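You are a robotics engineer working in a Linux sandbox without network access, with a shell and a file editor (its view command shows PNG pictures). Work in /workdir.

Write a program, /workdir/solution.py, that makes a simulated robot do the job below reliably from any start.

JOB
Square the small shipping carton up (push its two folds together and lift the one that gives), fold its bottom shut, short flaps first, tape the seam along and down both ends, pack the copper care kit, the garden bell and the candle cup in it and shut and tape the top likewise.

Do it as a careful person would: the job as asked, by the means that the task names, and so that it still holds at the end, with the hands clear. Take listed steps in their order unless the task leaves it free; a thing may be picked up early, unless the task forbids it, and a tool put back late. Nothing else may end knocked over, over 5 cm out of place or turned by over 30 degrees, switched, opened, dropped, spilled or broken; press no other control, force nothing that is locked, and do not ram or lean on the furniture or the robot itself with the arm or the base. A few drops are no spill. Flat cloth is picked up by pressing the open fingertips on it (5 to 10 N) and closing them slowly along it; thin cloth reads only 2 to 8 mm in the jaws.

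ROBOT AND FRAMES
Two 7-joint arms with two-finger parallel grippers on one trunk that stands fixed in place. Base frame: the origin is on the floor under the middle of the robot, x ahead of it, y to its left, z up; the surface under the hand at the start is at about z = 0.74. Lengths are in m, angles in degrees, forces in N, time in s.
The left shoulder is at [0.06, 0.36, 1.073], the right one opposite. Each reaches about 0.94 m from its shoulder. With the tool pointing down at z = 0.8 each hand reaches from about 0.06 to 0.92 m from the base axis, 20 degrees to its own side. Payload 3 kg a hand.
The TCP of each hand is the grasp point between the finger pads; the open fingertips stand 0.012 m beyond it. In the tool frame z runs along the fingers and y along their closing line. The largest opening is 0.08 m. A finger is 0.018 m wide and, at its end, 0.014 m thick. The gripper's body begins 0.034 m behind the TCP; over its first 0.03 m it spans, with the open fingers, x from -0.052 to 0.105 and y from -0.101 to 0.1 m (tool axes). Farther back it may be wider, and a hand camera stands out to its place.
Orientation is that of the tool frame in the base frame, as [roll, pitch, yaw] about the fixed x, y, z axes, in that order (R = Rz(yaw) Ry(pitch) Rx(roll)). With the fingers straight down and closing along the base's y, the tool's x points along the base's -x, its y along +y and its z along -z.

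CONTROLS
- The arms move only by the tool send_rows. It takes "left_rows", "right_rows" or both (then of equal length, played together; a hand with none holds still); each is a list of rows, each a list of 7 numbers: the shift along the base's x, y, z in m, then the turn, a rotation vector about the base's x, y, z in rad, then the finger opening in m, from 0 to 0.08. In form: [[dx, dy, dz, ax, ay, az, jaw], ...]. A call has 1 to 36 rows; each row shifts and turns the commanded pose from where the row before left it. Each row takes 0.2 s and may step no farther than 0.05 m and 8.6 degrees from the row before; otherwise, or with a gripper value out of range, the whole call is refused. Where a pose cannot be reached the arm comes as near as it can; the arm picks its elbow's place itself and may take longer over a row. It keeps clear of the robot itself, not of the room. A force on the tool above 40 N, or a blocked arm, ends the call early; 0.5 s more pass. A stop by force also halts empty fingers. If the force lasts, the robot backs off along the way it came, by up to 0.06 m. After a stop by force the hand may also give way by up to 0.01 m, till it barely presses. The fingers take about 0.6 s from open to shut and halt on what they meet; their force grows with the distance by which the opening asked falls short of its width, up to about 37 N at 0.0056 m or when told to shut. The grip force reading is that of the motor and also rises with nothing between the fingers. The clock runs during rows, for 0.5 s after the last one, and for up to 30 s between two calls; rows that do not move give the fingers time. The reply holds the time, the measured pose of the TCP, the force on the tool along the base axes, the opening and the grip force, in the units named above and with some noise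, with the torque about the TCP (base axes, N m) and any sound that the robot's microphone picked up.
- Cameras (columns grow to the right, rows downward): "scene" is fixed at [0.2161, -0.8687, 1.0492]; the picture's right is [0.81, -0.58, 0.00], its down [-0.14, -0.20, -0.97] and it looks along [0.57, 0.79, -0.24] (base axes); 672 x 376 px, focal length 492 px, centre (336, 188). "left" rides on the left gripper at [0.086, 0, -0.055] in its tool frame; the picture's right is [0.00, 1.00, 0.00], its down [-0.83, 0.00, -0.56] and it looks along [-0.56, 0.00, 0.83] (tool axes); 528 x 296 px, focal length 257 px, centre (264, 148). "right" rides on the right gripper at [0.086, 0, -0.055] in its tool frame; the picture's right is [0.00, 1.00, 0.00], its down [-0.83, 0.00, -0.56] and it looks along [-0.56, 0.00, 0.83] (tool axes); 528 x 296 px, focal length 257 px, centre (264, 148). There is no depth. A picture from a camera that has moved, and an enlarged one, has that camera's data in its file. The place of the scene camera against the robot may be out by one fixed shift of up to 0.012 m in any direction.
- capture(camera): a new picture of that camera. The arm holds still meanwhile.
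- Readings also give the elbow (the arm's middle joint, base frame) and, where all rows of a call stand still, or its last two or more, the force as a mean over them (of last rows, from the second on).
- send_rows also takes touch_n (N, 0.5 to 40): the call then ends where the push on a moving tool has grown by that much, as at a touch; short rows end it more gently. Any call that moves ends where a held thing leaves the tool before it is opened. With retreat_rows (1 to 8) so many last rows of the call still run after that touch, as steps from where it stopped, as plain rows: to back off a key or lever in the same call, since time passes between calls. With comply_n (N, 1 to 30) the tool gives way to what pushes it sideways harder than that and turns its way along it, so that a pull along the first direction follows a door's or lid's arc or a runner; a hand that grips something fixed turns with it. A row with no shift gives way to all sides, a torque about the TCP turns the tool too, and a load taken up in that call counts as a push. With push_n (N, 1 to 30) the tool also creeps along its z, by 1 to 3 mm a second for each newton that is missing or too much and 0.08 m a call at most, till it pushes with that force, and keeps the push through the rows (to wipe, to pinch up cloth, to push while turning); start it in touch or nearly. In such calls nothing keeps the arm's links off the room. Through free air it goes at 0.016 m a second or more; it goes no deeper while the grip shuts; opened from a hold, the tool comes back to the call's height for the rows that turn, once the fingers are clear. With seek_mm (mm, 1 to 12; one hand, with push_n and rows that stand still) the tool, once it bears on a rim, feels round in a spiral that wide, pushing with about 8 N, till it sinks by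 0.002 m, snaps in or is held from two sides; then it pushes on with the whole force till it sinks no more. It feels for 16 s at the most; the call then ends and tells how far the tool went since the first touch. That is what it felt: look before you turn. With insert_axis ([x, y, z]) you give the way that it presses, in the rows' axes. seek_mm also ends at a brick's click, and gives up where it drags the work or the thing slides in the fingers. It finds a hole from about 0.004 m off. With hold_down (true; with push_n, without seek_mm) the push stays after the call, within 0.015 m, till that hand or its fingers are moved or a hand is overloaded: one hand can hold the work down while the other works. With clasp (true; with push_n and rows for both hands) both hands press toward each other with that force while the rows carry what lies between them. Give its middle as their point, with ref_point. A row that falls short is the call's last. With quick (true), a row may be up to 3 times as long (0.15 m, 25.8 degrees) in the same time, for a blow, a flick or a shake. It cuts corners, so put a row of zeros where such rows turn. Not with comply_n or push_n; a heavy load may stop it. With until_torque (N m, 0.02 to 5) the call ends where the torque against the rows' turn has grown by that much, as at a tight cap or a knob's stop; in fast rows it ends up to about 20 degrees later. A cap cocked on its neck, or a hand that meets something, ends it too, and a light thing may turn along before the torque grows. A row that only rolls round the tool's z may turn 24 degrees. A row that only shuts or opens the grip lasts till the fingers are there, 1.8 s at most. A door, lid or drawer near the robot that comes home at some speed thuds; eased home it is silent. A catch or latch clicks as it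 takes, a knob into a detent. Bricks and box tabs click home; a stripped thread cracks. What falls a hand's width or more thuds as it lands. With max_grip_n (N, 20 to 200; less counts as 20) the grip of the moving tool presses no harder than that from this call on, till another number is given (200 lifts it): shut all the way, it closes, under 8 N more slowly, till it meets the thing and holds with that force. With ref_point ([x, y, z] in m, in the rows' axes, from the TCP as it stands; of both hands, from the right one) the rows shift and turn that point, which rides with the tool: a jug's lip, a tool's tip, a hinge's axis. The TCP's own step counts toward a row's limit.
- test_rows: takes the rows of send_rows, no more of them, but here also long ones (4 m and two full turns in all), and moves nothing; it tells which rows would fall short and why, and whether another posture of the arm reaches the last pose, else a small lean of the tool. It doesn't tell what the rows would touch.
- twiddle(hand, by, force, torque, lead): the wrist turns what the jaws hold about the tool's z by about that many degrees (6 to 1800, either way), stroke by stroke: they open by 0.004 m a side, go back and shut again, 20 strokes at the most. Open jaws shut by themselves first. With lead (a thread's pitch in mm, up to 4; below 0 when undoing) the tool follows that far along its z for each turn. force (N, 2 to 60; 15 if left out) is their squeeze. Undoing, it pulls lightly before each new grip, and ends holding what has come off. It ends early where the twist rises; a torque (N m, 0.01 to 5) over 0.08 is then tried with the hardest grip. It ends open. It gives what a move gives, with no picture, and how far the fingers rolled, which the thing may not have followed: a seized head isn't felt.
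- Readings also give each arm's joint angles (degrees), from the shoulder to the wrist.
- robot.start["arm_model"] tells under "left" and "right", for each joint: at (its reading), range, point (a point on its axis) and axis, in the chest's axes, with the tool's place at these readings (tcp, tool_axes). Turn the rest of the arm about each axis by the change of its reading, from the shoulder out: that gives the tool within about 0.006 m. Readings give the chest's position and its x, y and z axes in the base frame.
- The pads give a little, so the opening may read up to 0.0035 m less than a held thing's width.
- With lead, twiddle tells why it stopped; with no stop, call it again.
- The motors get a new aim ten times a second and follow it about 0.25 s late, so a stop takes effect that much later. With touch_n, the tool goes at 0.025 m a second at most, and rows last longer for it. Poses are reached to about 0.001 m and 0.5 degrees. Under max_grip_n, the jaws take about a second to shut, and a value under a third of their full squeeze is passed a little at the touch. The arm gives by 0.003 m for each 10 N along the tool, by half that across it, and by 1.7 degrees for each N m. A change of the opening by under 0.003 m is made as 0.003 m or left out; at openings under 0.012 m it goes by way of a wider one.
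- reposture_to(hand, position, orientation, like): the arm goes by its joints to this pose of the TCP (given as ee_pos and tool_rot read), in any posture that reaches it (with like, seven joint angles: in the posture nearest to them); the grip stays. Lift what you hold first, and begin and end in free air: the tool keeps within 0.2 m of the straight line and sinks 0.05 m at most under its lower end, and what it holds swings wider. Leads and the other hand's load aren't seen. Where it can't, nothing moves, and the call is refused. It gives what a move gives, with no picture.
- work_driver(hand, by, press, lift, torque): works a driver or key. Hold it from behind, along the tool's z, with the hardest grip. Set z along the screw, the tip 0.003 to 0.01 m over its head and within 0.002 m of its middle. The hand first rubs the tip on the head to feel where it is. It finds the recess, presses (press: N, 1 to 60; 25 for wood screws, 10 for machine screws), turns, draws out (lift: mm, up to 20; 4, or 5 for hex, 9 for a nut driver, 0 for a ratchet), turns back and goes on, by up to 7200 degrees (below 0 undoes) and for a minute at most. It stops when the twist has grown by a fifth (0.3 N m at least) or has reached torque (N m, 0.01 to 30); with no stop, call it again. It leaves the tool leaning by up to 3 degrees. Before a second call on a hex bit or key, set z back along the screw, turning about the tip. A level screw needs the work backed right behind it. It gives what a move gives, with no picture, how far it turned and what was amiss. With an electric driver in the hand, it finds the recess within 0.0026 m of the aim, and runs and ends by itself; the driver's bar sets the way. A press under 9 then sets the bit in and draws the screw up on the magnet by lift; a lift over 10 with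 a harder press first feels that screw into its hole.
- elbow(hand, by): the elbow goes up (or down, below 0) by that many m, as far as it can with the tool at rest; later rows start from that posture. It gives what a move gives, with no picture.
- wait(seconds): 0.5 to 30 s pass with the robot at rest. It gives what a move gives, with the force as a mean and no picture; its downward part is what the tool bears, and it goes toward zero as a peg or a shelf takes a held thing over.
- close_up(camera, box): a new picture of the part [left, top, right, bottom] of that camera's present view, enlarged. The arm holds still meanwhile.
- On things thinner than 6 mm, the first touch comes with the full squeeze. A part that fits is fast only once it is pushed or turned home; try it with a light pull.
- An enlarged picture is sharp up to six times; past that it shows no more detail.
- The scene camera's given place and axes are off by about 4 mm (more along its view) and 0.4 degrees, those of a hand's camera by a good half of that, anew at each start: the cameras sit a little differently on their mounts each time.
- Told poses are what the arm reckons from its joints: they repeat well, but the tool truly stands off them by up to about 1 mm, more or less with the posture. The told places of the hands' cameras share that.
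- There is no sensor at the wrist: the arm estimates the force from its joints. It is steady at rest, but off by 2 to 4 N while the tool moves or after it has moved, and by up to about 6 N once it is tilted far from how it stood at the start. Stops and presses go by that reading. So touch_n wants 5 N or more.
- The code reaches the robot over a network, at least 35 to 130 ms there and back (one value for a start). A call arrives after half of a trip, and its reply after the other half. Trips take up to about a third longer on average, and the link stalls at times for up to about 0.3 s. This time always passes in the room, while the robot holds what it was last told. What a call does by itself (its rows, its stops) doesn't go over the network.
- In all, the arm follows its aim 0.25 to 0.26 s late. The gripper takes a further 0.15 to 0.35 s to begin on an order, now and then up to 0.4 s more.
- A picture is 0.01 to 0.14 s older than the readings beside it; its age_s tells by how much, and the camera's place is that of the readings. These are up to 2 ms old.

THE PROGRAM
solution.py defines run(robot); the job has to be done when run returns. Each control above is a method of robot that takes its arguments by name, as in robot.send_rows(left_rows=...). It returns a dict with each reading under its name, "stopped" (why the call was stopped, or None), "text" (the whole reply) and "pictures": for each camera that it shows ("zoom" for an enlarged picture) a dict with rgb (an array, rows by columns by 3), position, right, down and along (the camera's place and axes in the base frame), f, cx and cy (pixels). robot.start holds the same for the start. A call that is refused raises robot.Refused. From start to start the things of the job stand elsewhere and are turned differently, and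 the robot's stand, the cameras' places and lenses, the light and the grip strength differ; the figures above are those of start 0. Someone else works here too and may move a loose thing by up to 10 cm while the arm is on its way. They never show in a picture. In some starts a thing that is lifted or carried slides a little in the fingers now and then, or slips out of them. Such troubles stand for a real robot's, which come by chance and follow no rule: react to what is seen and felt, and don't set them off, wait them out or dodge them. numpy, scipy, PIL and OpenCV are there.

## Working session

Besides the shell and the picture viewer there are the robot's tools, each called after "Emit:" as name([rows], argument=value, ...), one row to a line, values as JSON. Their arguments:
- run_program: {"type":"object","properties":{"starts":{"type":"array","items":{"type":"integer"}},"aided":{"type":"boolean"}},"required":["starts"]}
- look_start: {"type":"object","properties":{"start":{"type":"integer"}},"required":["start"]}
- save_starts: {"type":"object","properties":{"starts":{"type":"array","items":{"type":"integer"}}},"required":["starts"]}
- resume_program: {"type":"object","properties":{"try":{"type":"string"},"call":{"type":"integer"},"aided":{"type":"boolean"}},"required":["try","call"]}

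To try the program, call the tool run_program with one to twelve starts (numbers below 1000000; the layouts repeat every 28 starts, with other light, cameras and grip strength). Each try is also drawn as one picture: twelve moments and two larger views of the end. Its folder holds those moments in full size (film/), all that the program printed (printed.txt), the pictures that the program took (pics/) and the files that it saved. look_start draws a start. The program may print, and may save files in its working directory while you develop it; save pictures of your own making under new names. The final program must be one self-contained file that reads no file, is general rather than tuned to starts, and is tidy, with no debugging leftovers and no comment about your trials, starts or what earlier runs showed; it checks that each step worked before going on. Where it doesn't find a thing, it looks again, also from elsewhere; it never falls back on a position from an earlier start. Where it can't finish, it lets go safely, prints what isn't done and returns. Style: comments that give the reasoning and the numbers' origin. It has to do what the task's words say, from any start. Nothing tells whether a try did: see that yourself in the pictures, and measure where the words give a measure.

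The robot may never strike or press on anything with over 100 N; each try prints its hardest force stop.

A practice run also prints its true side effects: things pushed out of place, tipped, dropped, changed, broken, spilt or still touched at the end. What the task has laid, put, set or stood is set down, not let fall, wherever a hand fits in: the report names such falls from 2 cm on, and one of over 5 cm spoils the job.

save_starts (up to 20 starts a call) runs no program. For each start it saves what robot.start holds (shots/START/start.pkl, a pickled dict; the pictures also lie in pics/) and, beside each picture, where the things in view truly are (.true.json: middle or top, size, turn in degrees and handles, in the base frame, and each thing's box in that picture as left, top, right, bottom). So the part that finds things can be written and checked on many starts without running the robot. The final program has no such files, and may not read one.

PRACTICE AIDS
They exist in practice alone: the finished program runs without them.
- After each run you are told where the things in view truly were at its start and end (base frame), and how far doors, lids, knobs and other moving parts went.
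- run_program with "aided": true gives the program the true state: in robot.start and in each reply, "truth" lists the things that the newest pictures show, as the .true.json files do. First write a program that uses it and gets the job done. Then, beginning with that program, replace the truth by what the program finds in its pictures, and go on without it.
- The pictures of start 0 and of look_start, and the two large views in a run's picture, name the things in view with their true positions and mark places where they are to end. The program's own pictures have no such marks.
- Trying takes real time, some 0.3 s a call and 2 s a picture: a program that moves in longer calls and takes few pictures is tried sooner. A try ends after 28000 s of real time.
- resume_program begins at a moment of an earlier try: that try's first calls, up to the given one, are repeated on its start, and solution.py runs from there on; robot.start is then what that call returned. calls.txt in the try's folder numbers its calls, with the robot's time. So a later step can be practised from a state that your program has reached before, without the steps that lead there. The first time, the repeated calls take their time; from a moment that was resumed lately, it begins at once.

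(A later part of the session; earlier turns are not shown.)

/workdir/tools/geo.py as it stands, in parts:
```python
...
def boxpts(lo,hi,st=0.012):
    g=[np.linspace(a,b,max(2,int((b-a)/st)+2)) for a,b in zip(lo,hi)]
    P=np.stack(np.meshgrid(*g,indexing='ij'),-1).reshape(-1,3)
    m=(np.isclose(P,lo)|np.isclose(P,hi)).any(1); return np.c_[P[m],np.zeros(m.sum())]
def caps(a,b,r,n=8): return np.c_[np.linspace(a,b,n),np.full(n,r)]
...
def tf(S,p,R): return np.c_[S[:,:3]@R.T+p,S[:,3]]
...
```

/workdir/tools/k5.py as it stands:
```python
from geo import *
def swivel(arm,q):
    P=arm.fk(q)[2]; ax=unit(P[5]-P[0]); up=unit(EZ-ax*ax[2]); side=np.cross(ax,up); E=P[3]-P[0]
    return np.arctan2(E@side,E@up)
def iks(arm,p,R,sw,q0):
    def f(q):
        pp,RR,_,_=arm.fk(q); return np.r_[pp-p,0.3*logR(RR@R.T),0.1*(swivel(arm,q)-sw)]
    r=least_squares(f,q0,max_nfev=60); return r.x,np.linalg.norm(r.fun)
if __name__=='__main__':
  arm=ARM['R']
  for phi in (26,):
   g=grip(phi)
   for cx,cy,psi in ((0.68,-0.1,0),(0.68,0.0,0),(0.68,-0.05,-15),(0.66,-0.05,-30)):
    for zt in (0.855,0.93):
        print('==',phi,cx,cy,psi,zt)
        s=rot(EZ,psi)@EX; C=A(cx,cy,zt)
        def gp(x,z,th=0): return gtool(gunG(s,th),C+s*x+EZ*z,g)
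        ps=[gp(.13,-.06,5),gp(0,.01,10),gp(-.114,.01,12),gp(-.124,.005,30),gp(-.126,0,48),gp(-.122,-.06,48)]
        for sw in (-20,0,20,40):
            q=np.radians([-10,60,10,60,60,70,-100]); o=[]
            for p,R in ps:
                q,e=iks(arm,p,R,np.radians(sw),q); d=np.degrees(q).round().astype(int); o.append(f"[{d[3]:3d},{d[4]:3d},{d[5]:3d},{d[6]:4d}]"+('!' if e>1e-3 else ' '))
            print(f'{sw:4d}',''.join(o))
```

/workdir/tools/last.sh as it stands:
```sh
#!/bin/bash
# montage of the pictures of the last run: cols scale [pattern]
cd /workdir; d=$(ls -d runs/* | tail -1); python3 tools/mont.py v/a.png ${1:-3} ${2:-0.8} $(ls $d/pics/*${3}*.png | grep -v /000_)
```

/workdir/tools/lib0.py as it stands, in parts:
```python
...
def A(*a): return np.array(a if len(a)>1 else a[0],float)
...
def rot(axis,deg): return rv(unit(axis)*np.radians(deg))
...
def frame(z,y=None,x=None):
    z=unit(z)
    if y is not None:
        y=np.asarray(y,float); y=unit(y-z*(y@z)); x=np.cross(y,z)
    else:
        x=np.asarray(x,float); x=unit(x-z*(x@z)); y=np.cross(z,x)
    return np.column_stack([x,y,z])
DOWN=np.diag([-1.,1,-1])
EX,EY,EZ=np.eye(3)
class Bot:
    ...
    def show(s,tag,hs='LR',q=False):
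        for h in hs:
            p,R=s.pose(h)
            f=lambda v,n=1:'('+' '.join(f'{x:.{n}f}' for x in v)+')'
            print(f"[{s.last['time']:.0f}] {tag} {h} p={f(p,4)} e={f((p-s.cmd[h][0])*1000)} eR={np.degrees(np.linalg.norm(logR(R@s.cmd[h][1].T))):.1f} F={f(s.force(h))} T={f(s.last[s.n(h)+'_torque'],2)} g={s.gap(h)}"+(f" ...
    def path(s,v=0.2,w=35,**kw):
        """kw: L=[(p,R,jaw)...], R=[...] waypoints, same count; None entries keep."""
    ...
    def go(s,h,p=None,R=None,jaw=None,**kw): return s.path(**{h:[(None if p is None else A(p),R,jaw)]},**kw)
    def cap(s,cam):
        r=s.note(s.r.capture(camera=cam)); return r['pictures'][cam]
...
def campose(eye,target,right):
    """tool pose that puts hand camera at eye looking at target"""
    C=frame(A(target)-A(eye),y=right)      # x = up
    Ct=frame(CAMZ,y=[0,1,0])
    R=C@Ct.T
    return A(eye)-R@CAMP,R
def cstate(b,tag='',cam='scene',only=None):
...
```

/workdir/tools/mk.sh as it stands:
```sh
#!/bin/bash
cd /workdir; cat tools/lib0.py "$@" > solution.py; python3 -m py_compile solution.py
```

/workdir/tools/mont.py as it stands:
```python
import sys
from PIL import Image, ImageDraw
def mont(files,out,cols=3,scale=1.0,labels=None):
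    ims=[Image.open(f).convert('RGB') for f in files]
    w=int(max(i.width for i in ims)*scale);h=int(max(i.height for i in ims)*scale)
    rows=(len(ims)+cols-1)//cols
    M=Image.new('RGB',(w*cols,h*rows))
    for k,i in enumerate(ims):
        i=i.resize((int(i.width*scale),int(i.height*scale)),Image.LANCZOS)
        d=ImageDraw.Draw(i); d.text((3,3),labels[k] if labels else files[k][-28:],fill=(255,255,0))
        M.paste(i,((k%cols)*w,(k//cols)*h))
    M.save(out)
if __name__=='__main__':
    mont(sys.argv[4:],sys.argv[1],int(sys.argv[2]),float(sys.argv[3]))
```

View /workdir/runs/045_start20/film.png

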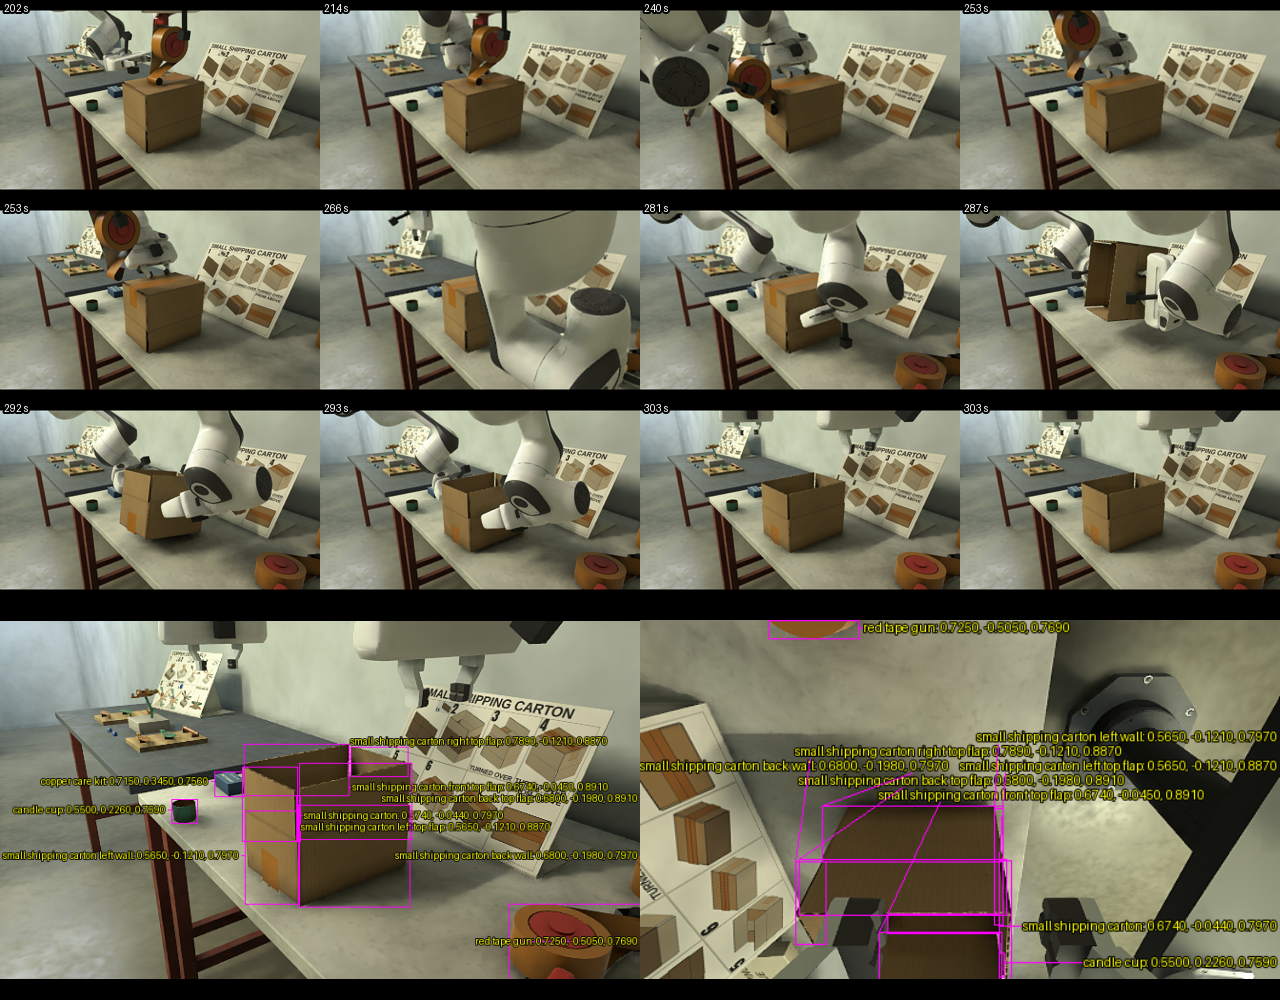

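```bash
cd /workdir; tail -3 runs/045_start20/calls.txt; head -12 runs/045_start20/printed.txt | cut -c1-220; grep '<' runs/023_start20/printed.txt | cut -c1-150; ls runs | head -50 | tr '\n' ' '
```

```text
189 296.1 s capture
190 302.8 s send_rows
191 302.9 s capture
  <0> c=[0.679, -0.045, 0.871] yaw=-180.0 tilt=90 bbf=90.1 btf=0.7 bw=92.6 fbf=90.4 ftf=0.6 lbf=93.3 lw=87.4 rbf=97.0 rtf=0.0 rw=87.4 
[ 0.676 -0.122  0.871] [1. 0. 0.]
[260] mid R p=(0.5501 -0.4000 1.1496) e=(0.1 0.0 -0.4) eR=0.3 F=(0.8 2.0 -2.1) T=(-0.18 0.13 -0.36) g=0.022 q=(-47 -4 20 123 62 93 -146)
[264] over R p=(0.6735 -0.5318 0.9140) e=(-1.2 0.7 -0.0) eR=0.3 F=(1.0 1.1 -4.4) T=(-0.30 0.09 -0.32) g=0.022 q=(-52 25 35 124 -4 12 -208)
[268] down R p=(0.6732 -0.5319 0.7666) e=(-1.5 0.6 1.6) eR=0.3 F=(0.7 1.0 1.0) T=(-0.28 0.29 -0.33) g=0.022 q=(-45 46 23 117 -34 -2 -187)
[274] clear R p=(0.6191 -0.4004 0.9994) e=(-0.9 -0.4 -0.6) eR=0.4 F=(0.4 -0.1 1.1) T=(-0.01 -0.11 -0.19) g=0.05 q=(-36 8 33 121 -5 52 -90)
[279] pre L p=(0.6761 -0.0064 0.8306) e=(0.1 2.0 -9.3) eR=0.5 F=(-2.1 2.6 -1.4) T=(-0.44 -0.11 0.49) g=0.0499 q=(-15 58 47 98 36 27 -111)
[279] pre R p=(0.6745 -0.2356 0.8395) e=(-1.5 -0.0 -0.4) eR=0.4 F=(0.9 1.1 2.5) T=(-0.41 -0.02 -0.31) g=0.05 q=(-37 47 42 108 37 45 -124)
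[281] clasp L p=(0.6776 -0.0276 0.8307) e=(1.6 4.3 -9.2) eR=0.7 F=(-0.9 9.5 1.6) T=(-0.36 0.35 0.22) g=0.0499 q=(-12 59 46 96 35 26 -110)
[281] clasp R p=(0.6757 -0.2150 0.8398) e=(-0.3 -2.9 -0.1) eR=0.5 F=(1.0 -4.9 2.0) T=(-0.25 -0.24 -0.40) g=0.0499 q=(-36 48 42 108 38 43 -123)
  <clasp> c=[0.68, -0.045, 0.871] yaw=180.0 tilt=90 
[286] mid L p=(0.6780 -0.0299 0.9312) e=(2.0 5.0 -8.8) eR=1.0 F=(-0.6 11.0 1.8) T=(-0.57 0.39 0.25) g=0.0502 q=(-23 63 54 95 68 48 -49)
  <97> c=[0.69, -0.103, 0.746] yaw=-90.0 tilt=1 bw=133.2 lw=46.8 rw=46.8 
  <free> c=[0.689, -0.089, 0.742] yaw=-89.0 tilt=0 bw=166.6 lw=13.4 rw=13.4 
  <110> c=[0.689, -0.089, 0.742] yaw=-89.0 tilt=0 bw=166.6 lw=13.4 rw=13.4 
  <125> c=[0.689, -0.089, 0.742] yaw=-89.0 tilt=0 bw=166.6 lw=13.4 rw=13.4 
  <140> c=[0.689, -0.089, 0.742] yaw=-89.0 tilt=0 bw=166.6 lw=13.4 rw=13.4 
  <150> c=[0.689, -0.089, 0.742] yaw=-89.0 tilt=0 bw=166.6 lw=13.4 rw=13.4 
  <160> c=[0.689, -0.089, 0.742] yaw=-89.0 tilt=0 bw=166.6 lw=13.4 rw=13.4 
  <rel> c=[0.689, -0.089, 0.742] yaw=-89.0 tilt=0 bw=166.6 lw=13.4 rw=13.4 
  <rel> c=[0.689, -0.089, 0.742] yaw=-89.0 tilt=0 bw=166.6 lw=13.4 rw=13.4 
003_start0 004_start0 005_start0 006_start0 007_start0 008_start4 009_start19 010_start20 011_start20 012_start20 013_start20 014_start20 015_start20 016_start20 017_start20 018_start20 019_start20 020_start20 021_start20 022_start20 023_start20 024_start20 025_start20 026_start20 027_start20 028_start20 029_start20 030_start20 031_start20 032_start20 033_start20 034_start20 035_start20 036_start20 037_start20 038_start20 039_start20 040_start20 041_start20 042_start20 043_start20 044_start20 045_start20 
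```

```bash
cd /workdir; cat > tools/k7.py <<'E'
from geo import *
def sdbox(P,c,h,R=np.eye(3)):
    q=np.abs((P[:,:3]-c)@R)-h
    return (np.linalg.norm(np.maximum(q,0),axis=1)+np.minimum(q.max(1),0)-P[:,3]).min()
def clear(P,al=55):
    d=[]
    for sg in (1,-1):
        d.append(sdbox(P,A(0,sg*0.0768,0.057),A(0.2,0.0018,0.0576)))
        R=rot(EX,-sg*al); d.append(sdbox(P,A(0,sg*0.0768,0.1146)+R@A(0,0,0.0375),A(0.2,0.0018,0.0375),R))
    return np.array(d)
import geo
def hp(jaw):
    L=[boxpts((-.022,-.101,-.064),(.022,.101,-.034),.004),boxpts((-.031,-.101,-.1),(.031,.101,-.064),.004),boxpts((.075,-.02,-.07),(.105,.02,-.04),.003),boxpts((-.052,-.02,-.1),(-.03,.02,-.06),.003),
       caps((.085,0,-.06),(.03,0,-.12),.007,20),caps((0,0,-.135),(0,0,-.22),.046,20),boxpts((-.009,jaw/2,-.034),(.009,jaw/2+.014,.012))]
    return np.vstack(L)
H=hp(0.05)
def Rl(e): return rot(EX,-e)@frame(-EZ,x=-EY)
print(Rl(30))
for al in (55,70):
 print('flap',al)
 for y in (-0.04,-0.03,-0.02,-0.01,0,0.01,0.02,0.028):
  o=[]
  for e in range(0,50,5):
    for z in np.arange(0.14,0.02,-0.001):
        if clear(tf(H,A(0,y,z),Rl(e)),al).min()<0.004: break
    o.append(int(round(z*1000))+1)
  print('y',y,o)
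E
cd tools; python3 k7.py
```

```text
[[ 0.    -1.     0.   ]
 [-0.866  0.    -0.5  ]
 [ 0.5    0.    -0.866]]
flap 55
y -0.04 [124, 115, 106, 94, 82, 71, 59, 48, 54, 68]
y -0.03 [123, 111, 99, 87, 75, 64, 52, 47, 78, 90]
y -0.02 [116, 104, 92, 80, 68, 57, 63, 77, 90, 100]
y -0.01 [109, 97, 85, 73, 61, 65, 80, 91, 101, 110]
y 0 [102, 90, 78, 66, 73, 86, 95, 103, 111, 118]
y 0.01 [95, 83, 71, 77, 85, 94, 102, 110, 118, 125]
y 0.02 [88, 76, 76, 84, 92, 101, 109, 117, 125, 132]
y 0.028 [82, 73, 81, 90, 98, 106, 115, 123, 130, 138]
flap 70
y -0.04 [106, 96, 85, 75, 65, 59, 52, 46, 54, 67]
y -0.03 [102, 92, 82, 72, 62, 55, 48, 47, 77, 90]
y -0.02 [99, 88, 78, 68, 58, 51, 62, 77, 89, 100]
y -0.01 [95, 85, 74, 64, 54, 65, 80, 91, 101, 110]
y 0 [92, 81, 71, 61, 73, 86, 95, 102, 109, 116]
y 0.01 [88, 77, 67, 76, 84, 91, 98, 106, 113, 120]
y 0.02 [84, 74, 73, 80, 87, 95, 102, 109, 117, 124]
y 0.028 [81, 70, 76, 83, 90, 97, 105, 112, 120, 127]
```

```bash
cd /workdir; cat > tools/k8.py <<'E'
from k5 import *
arm=ARM['L']
for psi in (0,20,45,90):
 for cx,cy in ((0.68,-0.12),(0.68,-0.05)):
  print('==',psi,cx,cy)
  s=rot(EZ,psi)@EX; l=np.cross(EZ,s)
  for name,y,z,e,sg in (('kit',-0.03,0.047,35,1),('bell',-0.028,0.06,28,1),('cup',0.028,0.074,5,1),('kit2',-0.03,0.047,35,-1),('cup2',0.028,0.074,5,-1)):
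    R=rot(s,-e*sg)@frame(-EZ,x=-l*sg); p=A(cx,cy,0.74+z)+l*y*sg
    o=[]
    for sw in (-20,0,20,40):
        q,er=iks(arm,p,R,np.radians(sw),np.radians([-10,40,10,90,10,60,60 if sg>0 else -60])); d=np.degrees(q).round().astype(int); o.append(f"[{d[3]:3d},{d[4]:3d},{d[5]:3d},{d[6]:4d}]"+('!' if er>1e-3 else ' '))
    print(f'{name:5s}',''.join(o))
E
cd tools; python3 k8.py
```

```text
== 0 0.68 -0.12
kit   [ 71, 22, 30, 101] [ 69, 50, 37,  89] [ 67, 71, 47,  83] [ 67, 90, 57,  82] 
bell  [ 70,  8, 34, 113] [ 69, 37, 39, 100] [ 67, 60, 47,  92] [ 66, 80, 57,  89] 
cup   [ 68,-20, 53, 134] [ 69,  5, 51, 122] [ 68, 30, 55, 112] [ 66, 51, 62, 104] 
kit2  [ 27,-46, 95, -41]![ 27,-26, 92, -44]![ 27, -7, 91, -48]![ 27,  0, 91, -49]!
cup2  [ 27,-25, 77, -45]![ 27, -5, 76, -49]![ 27,  0, 77, -50]![ 27,  0, 77, -50]!
== 0 0.68 -0.05
kit   [ 84, 26, 28,  92] [ 82, 55, 37,  79] [ 80, 75, 48,  73] [ 80, 92, 59,  72] 
bell  [ 84, 11, 30, 106] [ 82, 42, 36,  90] [ 80, 65, 47,  82] [ 79, 83, 58,  79] 
cup   [ 83,-21, 47, 131] [ 83,  6, 45, 117] [ 82, 32, 49, 103] [ 80, 54, 58,  94] 
kit2  [ 27,-47, 97, -44] [ 27,-28, 94, -47] [ 30, -7, 92, -51] [ 30, 12, 92, -55] 
cup2  [ 62,-27, 63, -42] [ 63, -5, 60, -52] [ 63, 18, 62, -61] [ 61, 40, 67, -69] 
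== 20 0.68 -0.12
kit   [ 77, 13, 15, 126] [ 73, 51, 22, 105] [ 71, 75, 32,  98] [ 71, 93, 43,  97] 
bell  [ 75, -4, 23, 141] [ 73, 33, 27, 121] [ 71, 60, 35, 110] [ 70, 80, 45, 106] 
cup   [ 73,-22, 50, 156] [ 74,  4, 48, 144] [ 72, 29, 51, 132] [ 71, 51, 59, 124] 
kit2  [ 27,-37, 99, -25]![ 27,-18, 97, -28]![ 27, -1, 97, -31]![ 27,  0, 97, -32]!
cup2  [ 27,-24, 78, -26]![ 27, -4, 77, -30]![ 27,  0, 77, -30]![ 27,  0, 77, -30]!
== 20 0.68 -0.05
kit   [ 89, 24, 12, 112] [ 85, 61, 22,  91] [ 83, 82, 34,  86] [ 83, 98, 46,  86] 
bell  [ 88,  0, 18, 133] [ 86, 42, 24, 109] [ 83, 67, 35,  98] [ 82, 86, 47,  95] 
cup   [ 87,-24, 44, 154] [ 87,  5, 41, 138] [ 86, 32, 46, 124] [ 84, 55, 55, 114] 
kit2  [ 27,-38,102, -28]![ 27,-19,100, -31]![ 27, -2, 99, -35]![ 27,  0, 99, -35]!
cup2  [ 56,-25, 67, -25] [ 57, -3, 64, -33] [ 57, 19, 66, -42] [ 55, 40, 71, -48] 
== 45 0.68 -0.12
kit   [ 76,-44,  9, 199] [ 78, 27,  6, 149] [ 73, 65, 16, 128] [ 72, 86, 27, 124] 
bell  [ 75,-34, 19, 191] [ 77, 11, 16, 163] [ 74, 49, 23, 143] [ 72, 73, 33, 135] 
cup   [ 75,-26, 48, 185] [ 76,  1, 45, 172] [ 75, 27, 48, 159] [ 73, 50, 56, 150] 
kit2  [ 27,-23,101,  -3]![ 27, -5,100,  -6]![ 27,  0,100,  -7]![ 27,  0,100,  -7]!
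cup2  [ 27,-22, 78,  -3]![ 27, -2, 77,  -6]![ 27,  0, 77,  -7]![ 27,  0, 77,  -7]!
== 45 0.68 -0.05
kit   [ 87,-51,  4, 202] [ 87, 54,  5, 121] [ 84, 81, 17, 109] [ 84, 97, 29, 109] 
bell  [ 88,-37, 14, 190] [ 90, 24, 11, 148] [ 85, 62, 22, 127] [ 84, 82, 34, 121] 
cup   [ 89,-28, 42, 183] [ 90,  2, 39, 167] [ 89, 31, 43, 151] [ 87, 54, 53, 140] 
kit2  [ 27,-26,105,  -6]![ 27, -7,103, -10]![ 27,  0,104, -11]![ 27,  0,104, -11]!
cup2  [ 51,-23, 70,  -3] [ 52, -1, 68, -10] [ 51, 20, 69, -18] [ 50, 41, 74, -24] 
== 90 0.68 -0.12
kit   [ 31,120,-44,  71]![ 73,-51, 26, 260] [ 76,-18, 19, 243] [ 75, 26, 20, 217] 
bell  [ 70,-61, 39, 255] [ 72,-35, 30, 246] [ 74, -1, 26, 228] [ 72, 34, 30, 210] 
cup   [ 71,-30, 52, 234] [ 73, -4, 48, 222] [ 72, 22, 50, 210] [ 70, 45, 57, 201] 
kit2  [ 27, -2, 95,  37]![ 27,  0, 95,  37]![ 27,  0, 95,  37]![ 27,  0, 95,  37]!
cup2  [ 27,-19, 77,  39]![ 27,  0, 77,  36]![ 27,  0, 77,  36]![ 27,  0, 77,  36]!
== 90 0.68 -0.05
kit   [ 30,124,-46,  65]![ 85,-61, 20, 266] [ 90,-22, 10, 244] [ 87, 42, 13, 200] 
bell  [ 83,-67, 33, 259] [ 86,-41, 22, 248] [ 89,  3, 17, 221] [ 86, 45, 23, 196] 
cup   [ 86,-32, 46, 233] [ 88, -4, 41, 218] [ 87, 25, 44, 202] [ 85, 49, 52, 191] 
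kit2  [ 27, -3,100,  33]![ 27,  0,100,  32]![ 27,  0,100,  32]![ 27,  0,100,  32]!
cup2  [ 56,-19, 66,  39] [ 56,  3, 65,  30] [ 55, 25, 67,  22] [ 54, 45, 73,  16] 
```

```bash
cd /workdir; grep -h -E 'NOTE|STOPPED|efused' runs/*/printed.txt | cut -c1-420 | sed -E 's/[0-9]+\.[0-9]+/#/g; s/[0-9]+/N/g' | sort | uniq -c | sort -rn | head -30; grep -h -i 'test' runs/*/printed.txt | head; grep -l test_rows runs/*/solution.py
```

```text
     17    NOTE right hand out of reach, approached as far as the arm can: row N (row N: joint N at its end (N is at the shoulder); short by # m and # degrees)
     17    NOTE heard: rip
      8 STOPPED stopped in row N (left hand): the force on the tool passed its limit at N N (the readings
      6    NOTE stops so far: N, the hardest at N N
      5    NOTE left hand out of reach, approached as far as the arm can: row N (row N: the arm is stretched; short by # m and # degrees)
      4    NOTE right hand out of reach, approached as far as the arm can: row N (row N: joint N, N at its end (N is at the shoulder); short by # m and # degrees)
      4    NOTE heard: snap
      3 refused it found no way there; nothing moved
      3 STOPPED stopped in row N (right hand): the force on the tool passed its limit at N N (the reading
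      3    NOTE heard: rip, rip, rip
      2    NOTE heard: rip, rip
      1 STOPPED stopped in row N (right hand): the held thing left the tool; the commanded pose is now the measured one
      1 STOPPED stopped in row N (right hand): the force on the tool changed by as much as was asked; the commanded pose now lies on the row's line, as far along as the tool got
      1 STOPPED stopped in row N (right hand): the force on the tool changed by as much as was asked; the
      1 STOPPED stopped in row N (left hand): the arm was blocked (hand on something outside); the comman
      1 Refused: it found no way there; nothing moved
      1    NOTE right hand out of reach, approached as far as the arm can: row N (row N: the arm is stretched; short by # m and # degrees)
      1    NOTE right hand out of reach, approached as far as the arm can: row N (row N: joint N, N, N at its end (N is at the shoulder); short by # m and # degrees)
```

```bash
cd /workdir; cat > ex/e32.py <<'E'
def leanR(d,e): return rot(np.cross(d,EZ),e)@frame(-EZ,x=d)
def run(robot):
    b=Bot(robot); b.scene=b.cap('scene'); cstate(b,'0',cam='scene',only='top')
    C=A(0.677,-0.121,0.74); s=EX; l=EY
    r=robot.test_rows(left_rows=[[0,0,0.05,0,0,0,0.05]]); print({k:v for k,v in r.items() if k!='pictures'})
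    r=robot.test_rows(left_rows=[[0,0,0.05,0,0,0,0.05],[0.5,0,0,0,0,0,0.05],[-0.5,0,0,0,0,3,0.05],[0,0,0,0,0,3,0.05]]); print({k:v for k,v in r.items() if k!='pictures'})
    def pose(h,o,u,lean=25):
        sg=1 if h=='L' else -1
        R=rot(s,-sg*lean)@frame(-EZ,x=sg*l)
        p=C+EZ*(0.1146+u)+l*sg*(0.075+o)
        return p-R@A(0.009,0,0.012),R,0.06
    def both(seq,**k): return b.path(**{h:[pose(h,*x) for x in seq] for h in 'LR'},**k)
    both([(0,0.12),(-0.013,0.085),(-0.026,0.052)]); b.show('in',q=True); cstate(b,'in',only='top')
    both([(0.02,0.05),(0.045,0.028),(0.053,0),(0.046,-0.028)],v=0.08); b.show('bent',q=True); cstate(b,'bent',only='top')
    both([(0.05,0),(0.04,0.035),(0.02,0.06),(0.02,0.12)],v=0.1); cstate(b,'rel',only='top')
    b.path(L=[(A(0.65,0.15,1.05),DOWN)],R=[(A(0.55,-0.45,1.05),DOWN)])
    kit=A(0.715,0.345,0.74); d=-rot(EZ,86)@EX
    def carry(P,d,e,jaw,y,z,e2):
        R=leanR(d,e)
        b.go('L',P+EZ*0.12,R,jaw); b.show('over','L',True); b.go('L',P,v=0.1); b.go('L',jaw=0); b.show('grip','L',True); b.cap('left')
        b.go('L',A(P[0],P[1],1.0),v=0.1); Q=C+l*y+EZ*z
        b.go('L',A(Q[0],Q[1],1.0),leanR(-l,e2)); b.show('above','L',True); b.cap('left')
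        b.go('L',Q+EZ*0.015,v=0.06); b.show('low','L',True); cstate(b,'low',only='top'); b.go('L',Q,v=0.02); b.show('set','L',True); b.cap('left'); b.cap('scene')
        b.go('L',jaw=jaw); b.go('L',A(Q[0],Q[1],1.0),v=0.1); b.cap('left'); print([(k,t['centre'],t.get('yaw'),t.get('tilt')) for k,t in b.truth.items() if k[:2]!='c '])
    carry(kit+d*0.028+EZ*0.030,d,25,0.07,-0.03,0.047,35)
    carry(A(0.826,0.197,0.764),rot(EZ,-70)@EX,28,0.07,-0.033,0.061,28)
    carry(A(0.55,0.226,0.778),rot(EZ,-110)@EX,6,0.07,0.022,0.075,6)
    b.go('L',*campose(C+A(0,0.05,0.33),C,EX*-1)); b.cap('left'); cstate(b,'end')
E
tools/mk.sh ex/e32.py
```

```text
(no output)
```

Emit:
resume_program(try="045_start20", call=191, aided=true)

```text
start 20: the program ran to its end; ended at 387 s after 59 calls; force stops 0; side effects: none; picture: runs/046_start20/film.png
truly, at the start (base frame, m): small shipping carton middle [0.69, -0.075, 0.742], turned -90.0 degrees; copper care kit middle [0.715, 0.345, 0.756], turned 86.0 degrees; small shipping carton inside top [0.64, -0.075, 0.818], turned -90.0 degrees; garden bell middle [0.826, 0.197, 0.765], turned -48.0 degrees; candle cup middle [0.55, 0.226, 0.759], turned -122.0 degrees; small shipping carton back bottom flap middle [0.596, -0.225, 0.751], turned to 0.0 degrees (shut 90.0, open 0.0); small shipping carton right bottom flap middle [0.6, -0.26, 0.744], turned to -0.0 degrees (shut 90.0, open 0.0); small shipping carton front bottom flap middle [0.596, -0.075, 0.742], turned to 0.0 degrees (shut 90.0, open 0.0); small shipping carton back wall middle [0.69, -0.225, 0.751], turned to 178.0 degrees (shut 90.0, open 0.0); small shipping carton left bottom flap middle [0.6, -0.04, 0.748], turned to 0.0 degrees (shut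 90.0, open 0.0); small shipping carton right wall middle [0.69, -0.26, 0.744], turned to 2.0 degrees (shut 90.0, open 0.0); small shipping carton left wall middle [0.69, -0.04, 0.748], turned to 2.0 degrees (shut 90.0, open 0.0); small shipping carton back top flap middle [0.784, -0.225, 0.751], turned to 0.0 degrees (shut 90.0, open 0.0); small shipping carton right top flap middle [0.78, -0.26, 0.744], turned to -0.0 degrees (shut 90.0, open 0.0); small shipping carton front top flap middle [0.784, -0.075, 0.742], turned to 0.0 degrees (shut 90.0, open 0.0); small shipping carton left top flap middle [0.78, -0.04, 0.748], turned to 0.0 degrees (shut 90.0, open 0.0)
truly, at the end (base frame, m): small shipping carton middle [0.673, -0.044, 0.797], turned 0.0 degrees; copper care kit middle [0.679, -0.129, 0.76], turned 90.0 degrees; small shipping carton inside top [0.674, -0.121, 0.748], turned 0.0 degrees; garden bell middle [0.677, -0.155, 0.801], turned -68.0 degrees; candle cup middle [0.677, -0.1, 0.795], turned -99.0 degrees; small shipping carton front top flap middle [0.673, -0.011, 0.872], turned to -60.7 degrees (shut 90.0, open 0.0); small shipping carton right top flap middle [0.789, -0.121, 0.887], turned to 0.0 degrees (shut 90.0, open 0.0); small shipping carton left top flap middle [0.564, -0.122, 0.887], turned to -1.3 degrees (shut 90.0, open 0.0); small shipping carton back top flap middle [0.68, -0.232, 0.871], turned to -61.5 degrees (shut 90.0, open 0.0); small shipping carton right wall middle [0.789, -0.121, 0.797], turned to 87.4 degrees (shut 90.0, open 0.0); small shipping carton left wall middle [0.565, -0.122, 0.797], turned to 87.4 degrees (shut 90.0, open 0.0); small shipping carton back wall middle [0.68, -0.198, 0.797], turned to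 92.6 degrees (shut 90.0, open 0.0); small shipping carton front bottom flap middle [0.673, -0.083, 0.742], turned to 90.3 degrees (shut 90.0, open 0.0); small shipping carton right bottom flap middle [0.751, -0.123, 0.748], turned to 93.7 degrees (shut 90.0, open 0.0); small shipping carton left bottom flap middle [0.603, -0.12, 0.746], turned to 90.9 degrees (shut 90.0, open 0.0); small shipping carton back bottom flap middle [0.68, -0.16, 0.742], turned to 90.0 degrees (shut 90.0, open 0.0)
truly, parts that move: small shipping carton back bottom flap turns from 90 (shut) to 0 (open) degrees: 0 at the start, 0 to 90.1 on the way, 90 at the end; small shipping carton right bottom flap turns from 90 (shut) to 0 (open) degrees: -0 at the start, -0 to 97 on the way, 93.7 at the end; small shipping carton front bottom flap turns from 90 (shut) to 0 (open) degrees: 0 at the start, 0 to 90.4 on the way, 90.3 at the end; small shipping carton back wall turns from 90 (shut) to 0 (open) degrees: 178 at the start, 92.6 to 178 on the way, 92.6 at the end; small shipping carton left bottom flap turns from 90 (shut) to 0 (open) degrees: 0 at the start, 0 to 91.4 on the way, 90.9 at the end; small shipping carton right wall turns from 90 (shut) to 0 (open) degrees: 2 at the start, 2 to 87.4 on the way, 87.4 at the end; small shipping carton left wall turns from 90 (shut) to 0 (open) degrees: 2 at the start, 2 to 87.4 on the way, 87.4 at the end; small shipping carton back top flap turns from 90 (shut) to 0 (open) degrees: 0 at the start, -121.2 to 0.7 on the way, -61.5 at the end
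0.673, -0.044, 0.797], 0.0, 90), ('copper care kit', [0.679, -0.129, 0.76], 90.0, 0), ('candle cup', [0.55, 0.226, 0.759], -122.0, 0), ('carton leaflet', [1.029, -0.15, 0.873], -90.0, 0), ('red tape gun', [0.726, -0.505, 0.769], 9.0, 0)]
[342] over L p=(0.8254 0.1980 0.8856) e=(-0.6 1.0 1.6) eR=0.2 F=(-0.5 4.4 0.8) T=(-0.33 -0.04 0.02) g=0.0697 q=(-2 50 14 77 21 43 102)
[346] grip L p=(0.8249 0.1983 0.7658) e=(-1.1 1.3 1.8) eR=0.4 F=(-0.9 2.8 1.3) T=(-0.17 -0.03 0.12) g=0.0416 q=(-2 63 15 72 20 36 98)
[352] above L p=(0.6764 -0.1523 1.0019) e=(-0.6 1.7 1.9) eR=0.4 F=(-1.3 2.2 -1.7) T=(-0.34 -0.08 0.18) g=0.0416 q=(23 44 19 72 12 50 119)
[357] low L p=(0.6763 -0.1528 0.8182) e=(-0.7 1.2 2.2) eR=0.4 F=(-2.4 2.9 0.2) T=(-0.31 0.02 0.27) g=0.0416 q=(26 59 16 71 17 36 110)
  <low> c=[0.673, -0.044, 0.797] yaw=0.0 tilt=90 btf=-61.5 ftf=-60.7 ltf=-1.3 rtf=0.0 
[359] set L p=(0.6768 -0.1530 0.8040) e=(-0.2 1.0 3.0) eR=0.4 F=(-2.0 3.8 -0.3) T=(-0.50 -0.05 0.08) g=0.0416 q=(26 61 16 70 17 35 110)
[('c', [0.673, -0.044, 0.797], 0.0, 90), ('copper care kit', [0.679, -0.129, 0.76], 90.0, 0), ('garden bell', [0.677, -0.155, 0.801], -68.0, 0), ('candle cup', [0.55, 0.226, 0.759], -122.0, 0), ('carton leaflet', [1.029, -0.15, 0.873], -90.0, 0), ('red tape gun', [0.726, -0.505, 0.769], 9.0, 0)]
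[366] over L p=(0.5495 0.2267 0.9000) e=(-0.5 0.7 2.0) eR=0.3 F=(-0.5 2.4 1.8) T=(-0.17 -0.08 0.02) g=0.0697 q=(6 9 8 135 8 36 77)
[369] grip L p=(0.5500 0.2262 0.7800) e=(-0.0 0.2 2.0) eR=0.2 F=(-0.4 2.1 0.0) T=(-0.18 0.09 -0.05) g=0.0484 q=(7 26 7 134 8 21 76)
[375] above L p=(0.6770 -0.0988 1.0023) e=(0.0 0.2 2.3) eR=0.2 F=(-0.4 2.6 1.1) T=(-0.32 0.04 0.20) g=0.0482 q=(45 45 -16 64 17 70 119)
[379] low L p=(0.6770 -0.0991 0.8332) e=(0.0 -0.1 3.2) eR=0.2 F=(-2.0 1.5 1.2) T=(-0.16 -0.24 0.16) g=0.0482 q=(44 56 -13 69 19 54 116)
  <low> c=[0.673, -0.044, 0.797] yaw=0.0 tilt=90 btf=-61.5 ftf=-60.7 ltf=-1.3 rtf=0.0 
[380] set L p=(0.6769 -0.0992 0.8175) e=(-0.1 -0.2 2.5) eR=0.2 F=(-0.2 0.2 0.1) T=(-0.04 0.01 0.04) g=0.0482 q=(44 58 -13 68 19 52 116)
[('c', [0.673, -0.044, 0.797], 0.0, 90), ('copper care kit', [0.679, -0.129, 0.76], 90.0, 0), ('garden bell', [0.677, -0.155, 0.801], -68.0, 0), ('candle cup', [0.677, -0.1, 0.795], -99.0, 0), ('carton leaflet', [1.029, -0.15, 0.873], -90.0, 0), ('red tape gun', [0.726, -0.505, 0.769], 9.0, 0)]
  <end> c=[0.673, -0.044, 0.797] yaw=0.0 tilt=90 bbf=90.0 btf=-61.5 bw=92.6 fbf=90.3 ftf=-60.7 lbf=90.9 ltf=-1.3 lw=87.4 rbf=93.7 rtf=0.0 rw=87.4
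```

View /workdir/runs/046_start20/film.png

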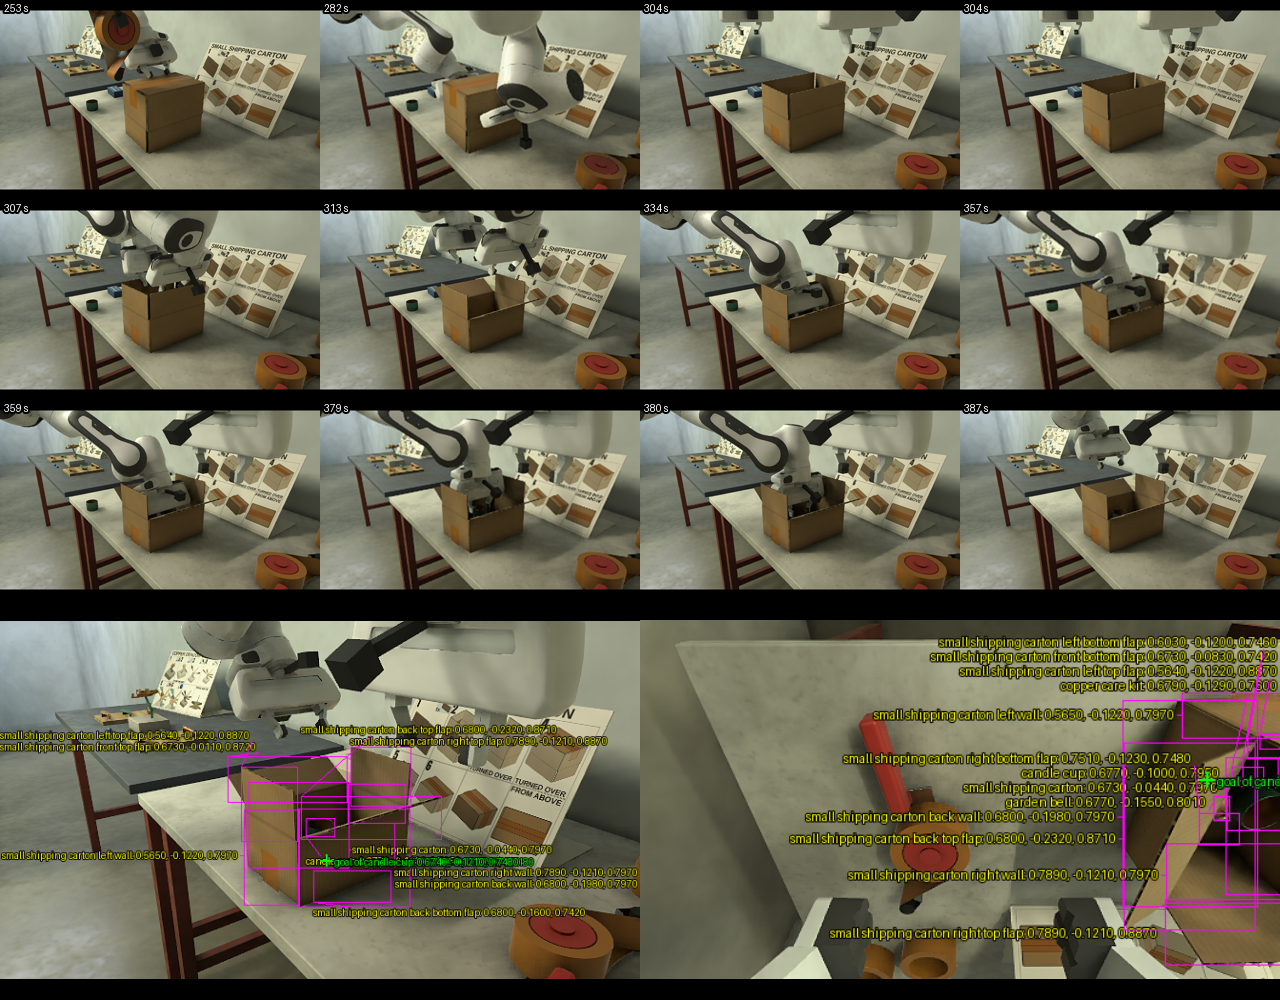

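```bash
cd /workdir; head -22 runs/046_start20/printed.txt | cut -c1-1500; tools/last.sh 3 0.8 left; tail -2 runs/046_start20/calls.txt
```

```text
  <0> c=[0.674, -0.045, 0.797] yaw=0.0 tilt=90 btf=0.5 ftf=0.6 ltf=-0.0 rtf=0.0 
{'stopped': None, 'text': 'every row is in reach', 'every row is in reach': '', 'truth': [{'name': 'small shipping carton', 'centre': [0.674, -0.045, 0.797], 'size': [0.22, 0.111, 0.004], 'yaw': 0.0, 'tilt': 90, 'foot_top_z': [0.742, 0.853]}, {'name': 'copper care kit', 'centre': [0.715, 0.345, 0.756], 'size': [0.092, 0.05, 0.032], 'yaw': 86.0, 'tilt': 0, 'foot_top_z': [0.74, 0.772]}, {'name': 'candle cup', 'centre': [0.55, 0.226, 0.759], 'size': [0.049, 0.048, 0.038], 'yaw': -122.0, 'tilt': 0, 'foot_top_z': [0.74, 0.778]}, {'name': 'small shipping carton front top flap', 'centre': [0.674, -0.045, 0.891], 'handles': [[0.674, -0.046, 0.921]], 'moves': 'turns', 'axis': [1.0, 0.0, 0.0], 'pivot': [0.674, -0.045, 0.853], 'now': 0.6, 'shut_open': [90.0, 0.0]}, {'name': 'small shipping carton back top flap', 'centre': [0.681, -0.198, 0.891], 'handles': [[0.681, -0.198, 0.921]], 'moves': 'turns', 'axis': [-1.0, 0.0, 0.0], 'pivot': [0.681, -0.198, 0.853], 'now': 0.5, 'shut_open': [90.0, 0.0]}, {'name': 'small shipping carton left top flap', 'centre': [0.566, -0.122, 0.887], 'handles': [[0.566, -0.122, 0.917]], 'moves': 'turns', 'axis': [-0.05, 1.0, 0.0], 'pivot': [0.566, -0.122, 0.849], 'now': -0.0, 'shut_open': [90.0, 0.0]}, {'name': 'small shipping carton back wall', 'centre': [0.681, -0.198, 0.797], 'moves': 'turns', 'axis': [0.0, 0.0, -1.0], 'pivot': [0.791, -0.196, 0.797], 'now': 92.6, 'shut_open': [90.0, 0.0]}, {'name': 'red tape gun', 'centre': [0.726, -0.505, 0.769], 'size': [
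{'stopped': None, 'text': 'left hand would fall short: row 2, 3, 4 (row 2: the arm is stretched; short by 0.33 m and 0.0 degrees; another posture of the arm reaches the last pose)', 'left hand would fall short': 'row 2, 3, 4 (row 2: the arm is stretched; short by 0.33 m and 0.0 degrees; another posture of the arm reaches the last pose)', 'truth': [{'name': 'small shipping carton', 'centre': [0.674, -0.045, 0.797], 'size': [0.22, 0.111, 0.004], 'yaw': 0.0, 'tilt': 90, 'foot_top_z': [0.742, 0.853]}, {'name': 'copper care kit', 'centre': [0.715, 0.345, 0.756], 'size': [0.092, 0.05, 0.032], 'yaw': 86.0, 'tilt': 0, 'foot_top_z': [0.74, 0.772]}, {'name': 'candle cup', 'centre': [0.55, 0.226, 0.759], 'size': [0.049, 0.048, 0.038], 'yaw': -122.0, 'tilt': 0, 'foot_top_z': [0.74, 0.778]}, {'name': 'small shipping carton front top flap', 'centre': [0.674, -0.045, 0.891], 'handles': [[0.674, -0.046, 0.921]], 'moves': 'turns', 'axis': [1.0, 0.0, 0.0], 'pivot': [0.674, -0.045, 0.853], 'now': 0.6, 'shut_open': [90.0, 0.0]}, {'name': 'small shipping carton back top flap', 'centre': [0.681, -0.198, 0.891], 'handles': [[0.681, -0.198, 0.921]], 'moves': 'turns', 'axis': [-1.0, 0.0, 0.0], 'pivot': [0.681, -0.198, 0.853], 'now': 0.5, 'shut_open': [90.0, 0.0]}, {'name': 'small shipping carton left top flap', 'centre': [0.566, -0.122, 0.887], 'handles': [[0.566, -0.122, 0.917]], 'moves': 'turns', 'axis': [-0.05, 1.0, 0.0], 'pivot': [0.566, -0.122, 0.849], 'now': -0.0, 'shut_open': [90.0, 0.0]}, {'n
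[307] in L p=(0.6764 -0.0745 0.9215) e=(-0.6 0.6 0.2) eR=0.3 F=(-1.0 3.3 -0.2) T=(-0.47 -0.06 0.19) g=0.0598 q=(-2 50 44 87 -14 41 -54)
[307] in R p=(0.6769 -0.1665 0.9215) e=(-0.1 0.4 0.2) eR=0.1 F=(-0.2 0.7 1.5) T=(-0.02 -0.04 -0.25) g=0.0599 q=(-28 34 45 110 2 40 -81)
  <in> c=[0.674, -0.045, 0.797] yaw=0.0 tilt=90 btf=0.5 ftf=0.6 ltf=-0.0 rtf=0.0 
[310] bent L p=(0.6771 -0.0015 0.8450) e=(0.1 1.6 3.7) eR=0.4 F=(-3.3 5.7 4.6) T=(-0.40 0.14 0.28) g=0.0599 q=(-9 52 42 96 -15 32 -60)
[310] bent R p=(0.6776 -0.2407 0.8449) e=(0.6 -1.8 3.6) eR=0.1 F=(-0.2 -1.9 8.1) T=(0.00 0.15 -0.12) g=0.0601 q=(-32 40 40 112 0 35 -89)
  <bent> c=[0.674, -0.044, 0.797] yaw=0.0 tilt=90 btf=-121.2 ftf=-120.1 ltf=-0.0 rtf=0.0 
  <rel> c=[0.673, -0.044, 0.797] yaw=0.0 tilt=90 btf=-61.6 ftf=-60.8 ltf=-0.0 rtf=0.0 
[320] over L p=(0.7121 0.3172 0.8906) e=(-0.9 0.1 0.6) eR=0.2 F=(-2.6 2.6 -0.1) T=(-0.27 -0.27 0.07) g=0.0698 q=(-17 34 17 101 20 51 71)
[323] grip L p=(0.7117 0.3176 0.7702) e=(-1.3 0.5 0.2) eR=0.1 F=(0.1 2.5 1.5) T=(-0.17 0.15 0.08) g=0.0497 q=(-15 47 16 99 20 41 66)
[329] above L p=(0.6758 -0.1504 0.9998) e=(-1.2 0.6 -0.2) eR=0.4 F=(0.7 1.3 -1.7) T=(-0.33 0.26 0.17) g=0.0497 q=(18 43 24 77 18 44 113)
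[334] low L p=(0.6760 -0.1497 0.8028) e=(-1.0 1.3 0.8) eR=0.3 F=(-1.5 2.6 -0.9) T=(-0.30 0.00 0.20) g=0.0497 q=(19 62 25 74 17 30 104)
  <low> c=[0.673, -0.044, 0.797] yaw=0.0 tilt=90 btf=-61.6 ftf=-60.8 ltf=-0.0 rtf=0.0 
   NOTE the left forearm leant on something, up to 11 N
[335] set L p=(0.6778 -0.1499 0.7920) e=(0.8 1.1 5.0) eR=0.1 F=(-0.5 2.4 -1.3) T=(-0.35 0.09 0.08) g=0.0497 q=(19 64 25 73 17 29 104)
   NOTE the left forearm leant on something, up to 13 N
   NOTE the left forearm leant on something, up to 10 N
[('c', [0.673, -0.044, 0.797], 0.0, 90), ('copper care kit', [0.679, -0.129, 0.76], 90.0, 0), ('candle cup', [0.55, 0.226, 0.759], -122.0, 0), ('carton leaflet', [1.029, -0.15, 0.873], -90.0, 0), ('red tape gun', [0.726, -0.505, 0.769], 9.0, 0)]
[342] over L p=(0.8254 0.1980 0.8856) e=(-0.6 1.0 1.6) eR=0.2 F=(-0.5 4.4 0.8) T=(-0.33 -0.04 0.02) g=0.0697 q=(-2 50 14 77 21 43 102)
[346] grip L p=(0.8249 0.1983 0.7658) e=(-1.1 1.3 1.8) eR=0.4 F=(-0.9 2.8 1.3) T=(-0.17 -0.03 0.12) g=0.0416 q=(-2 63 15 72 20 36 98)
249 386.4 s capture
250 386.5 s capture
```

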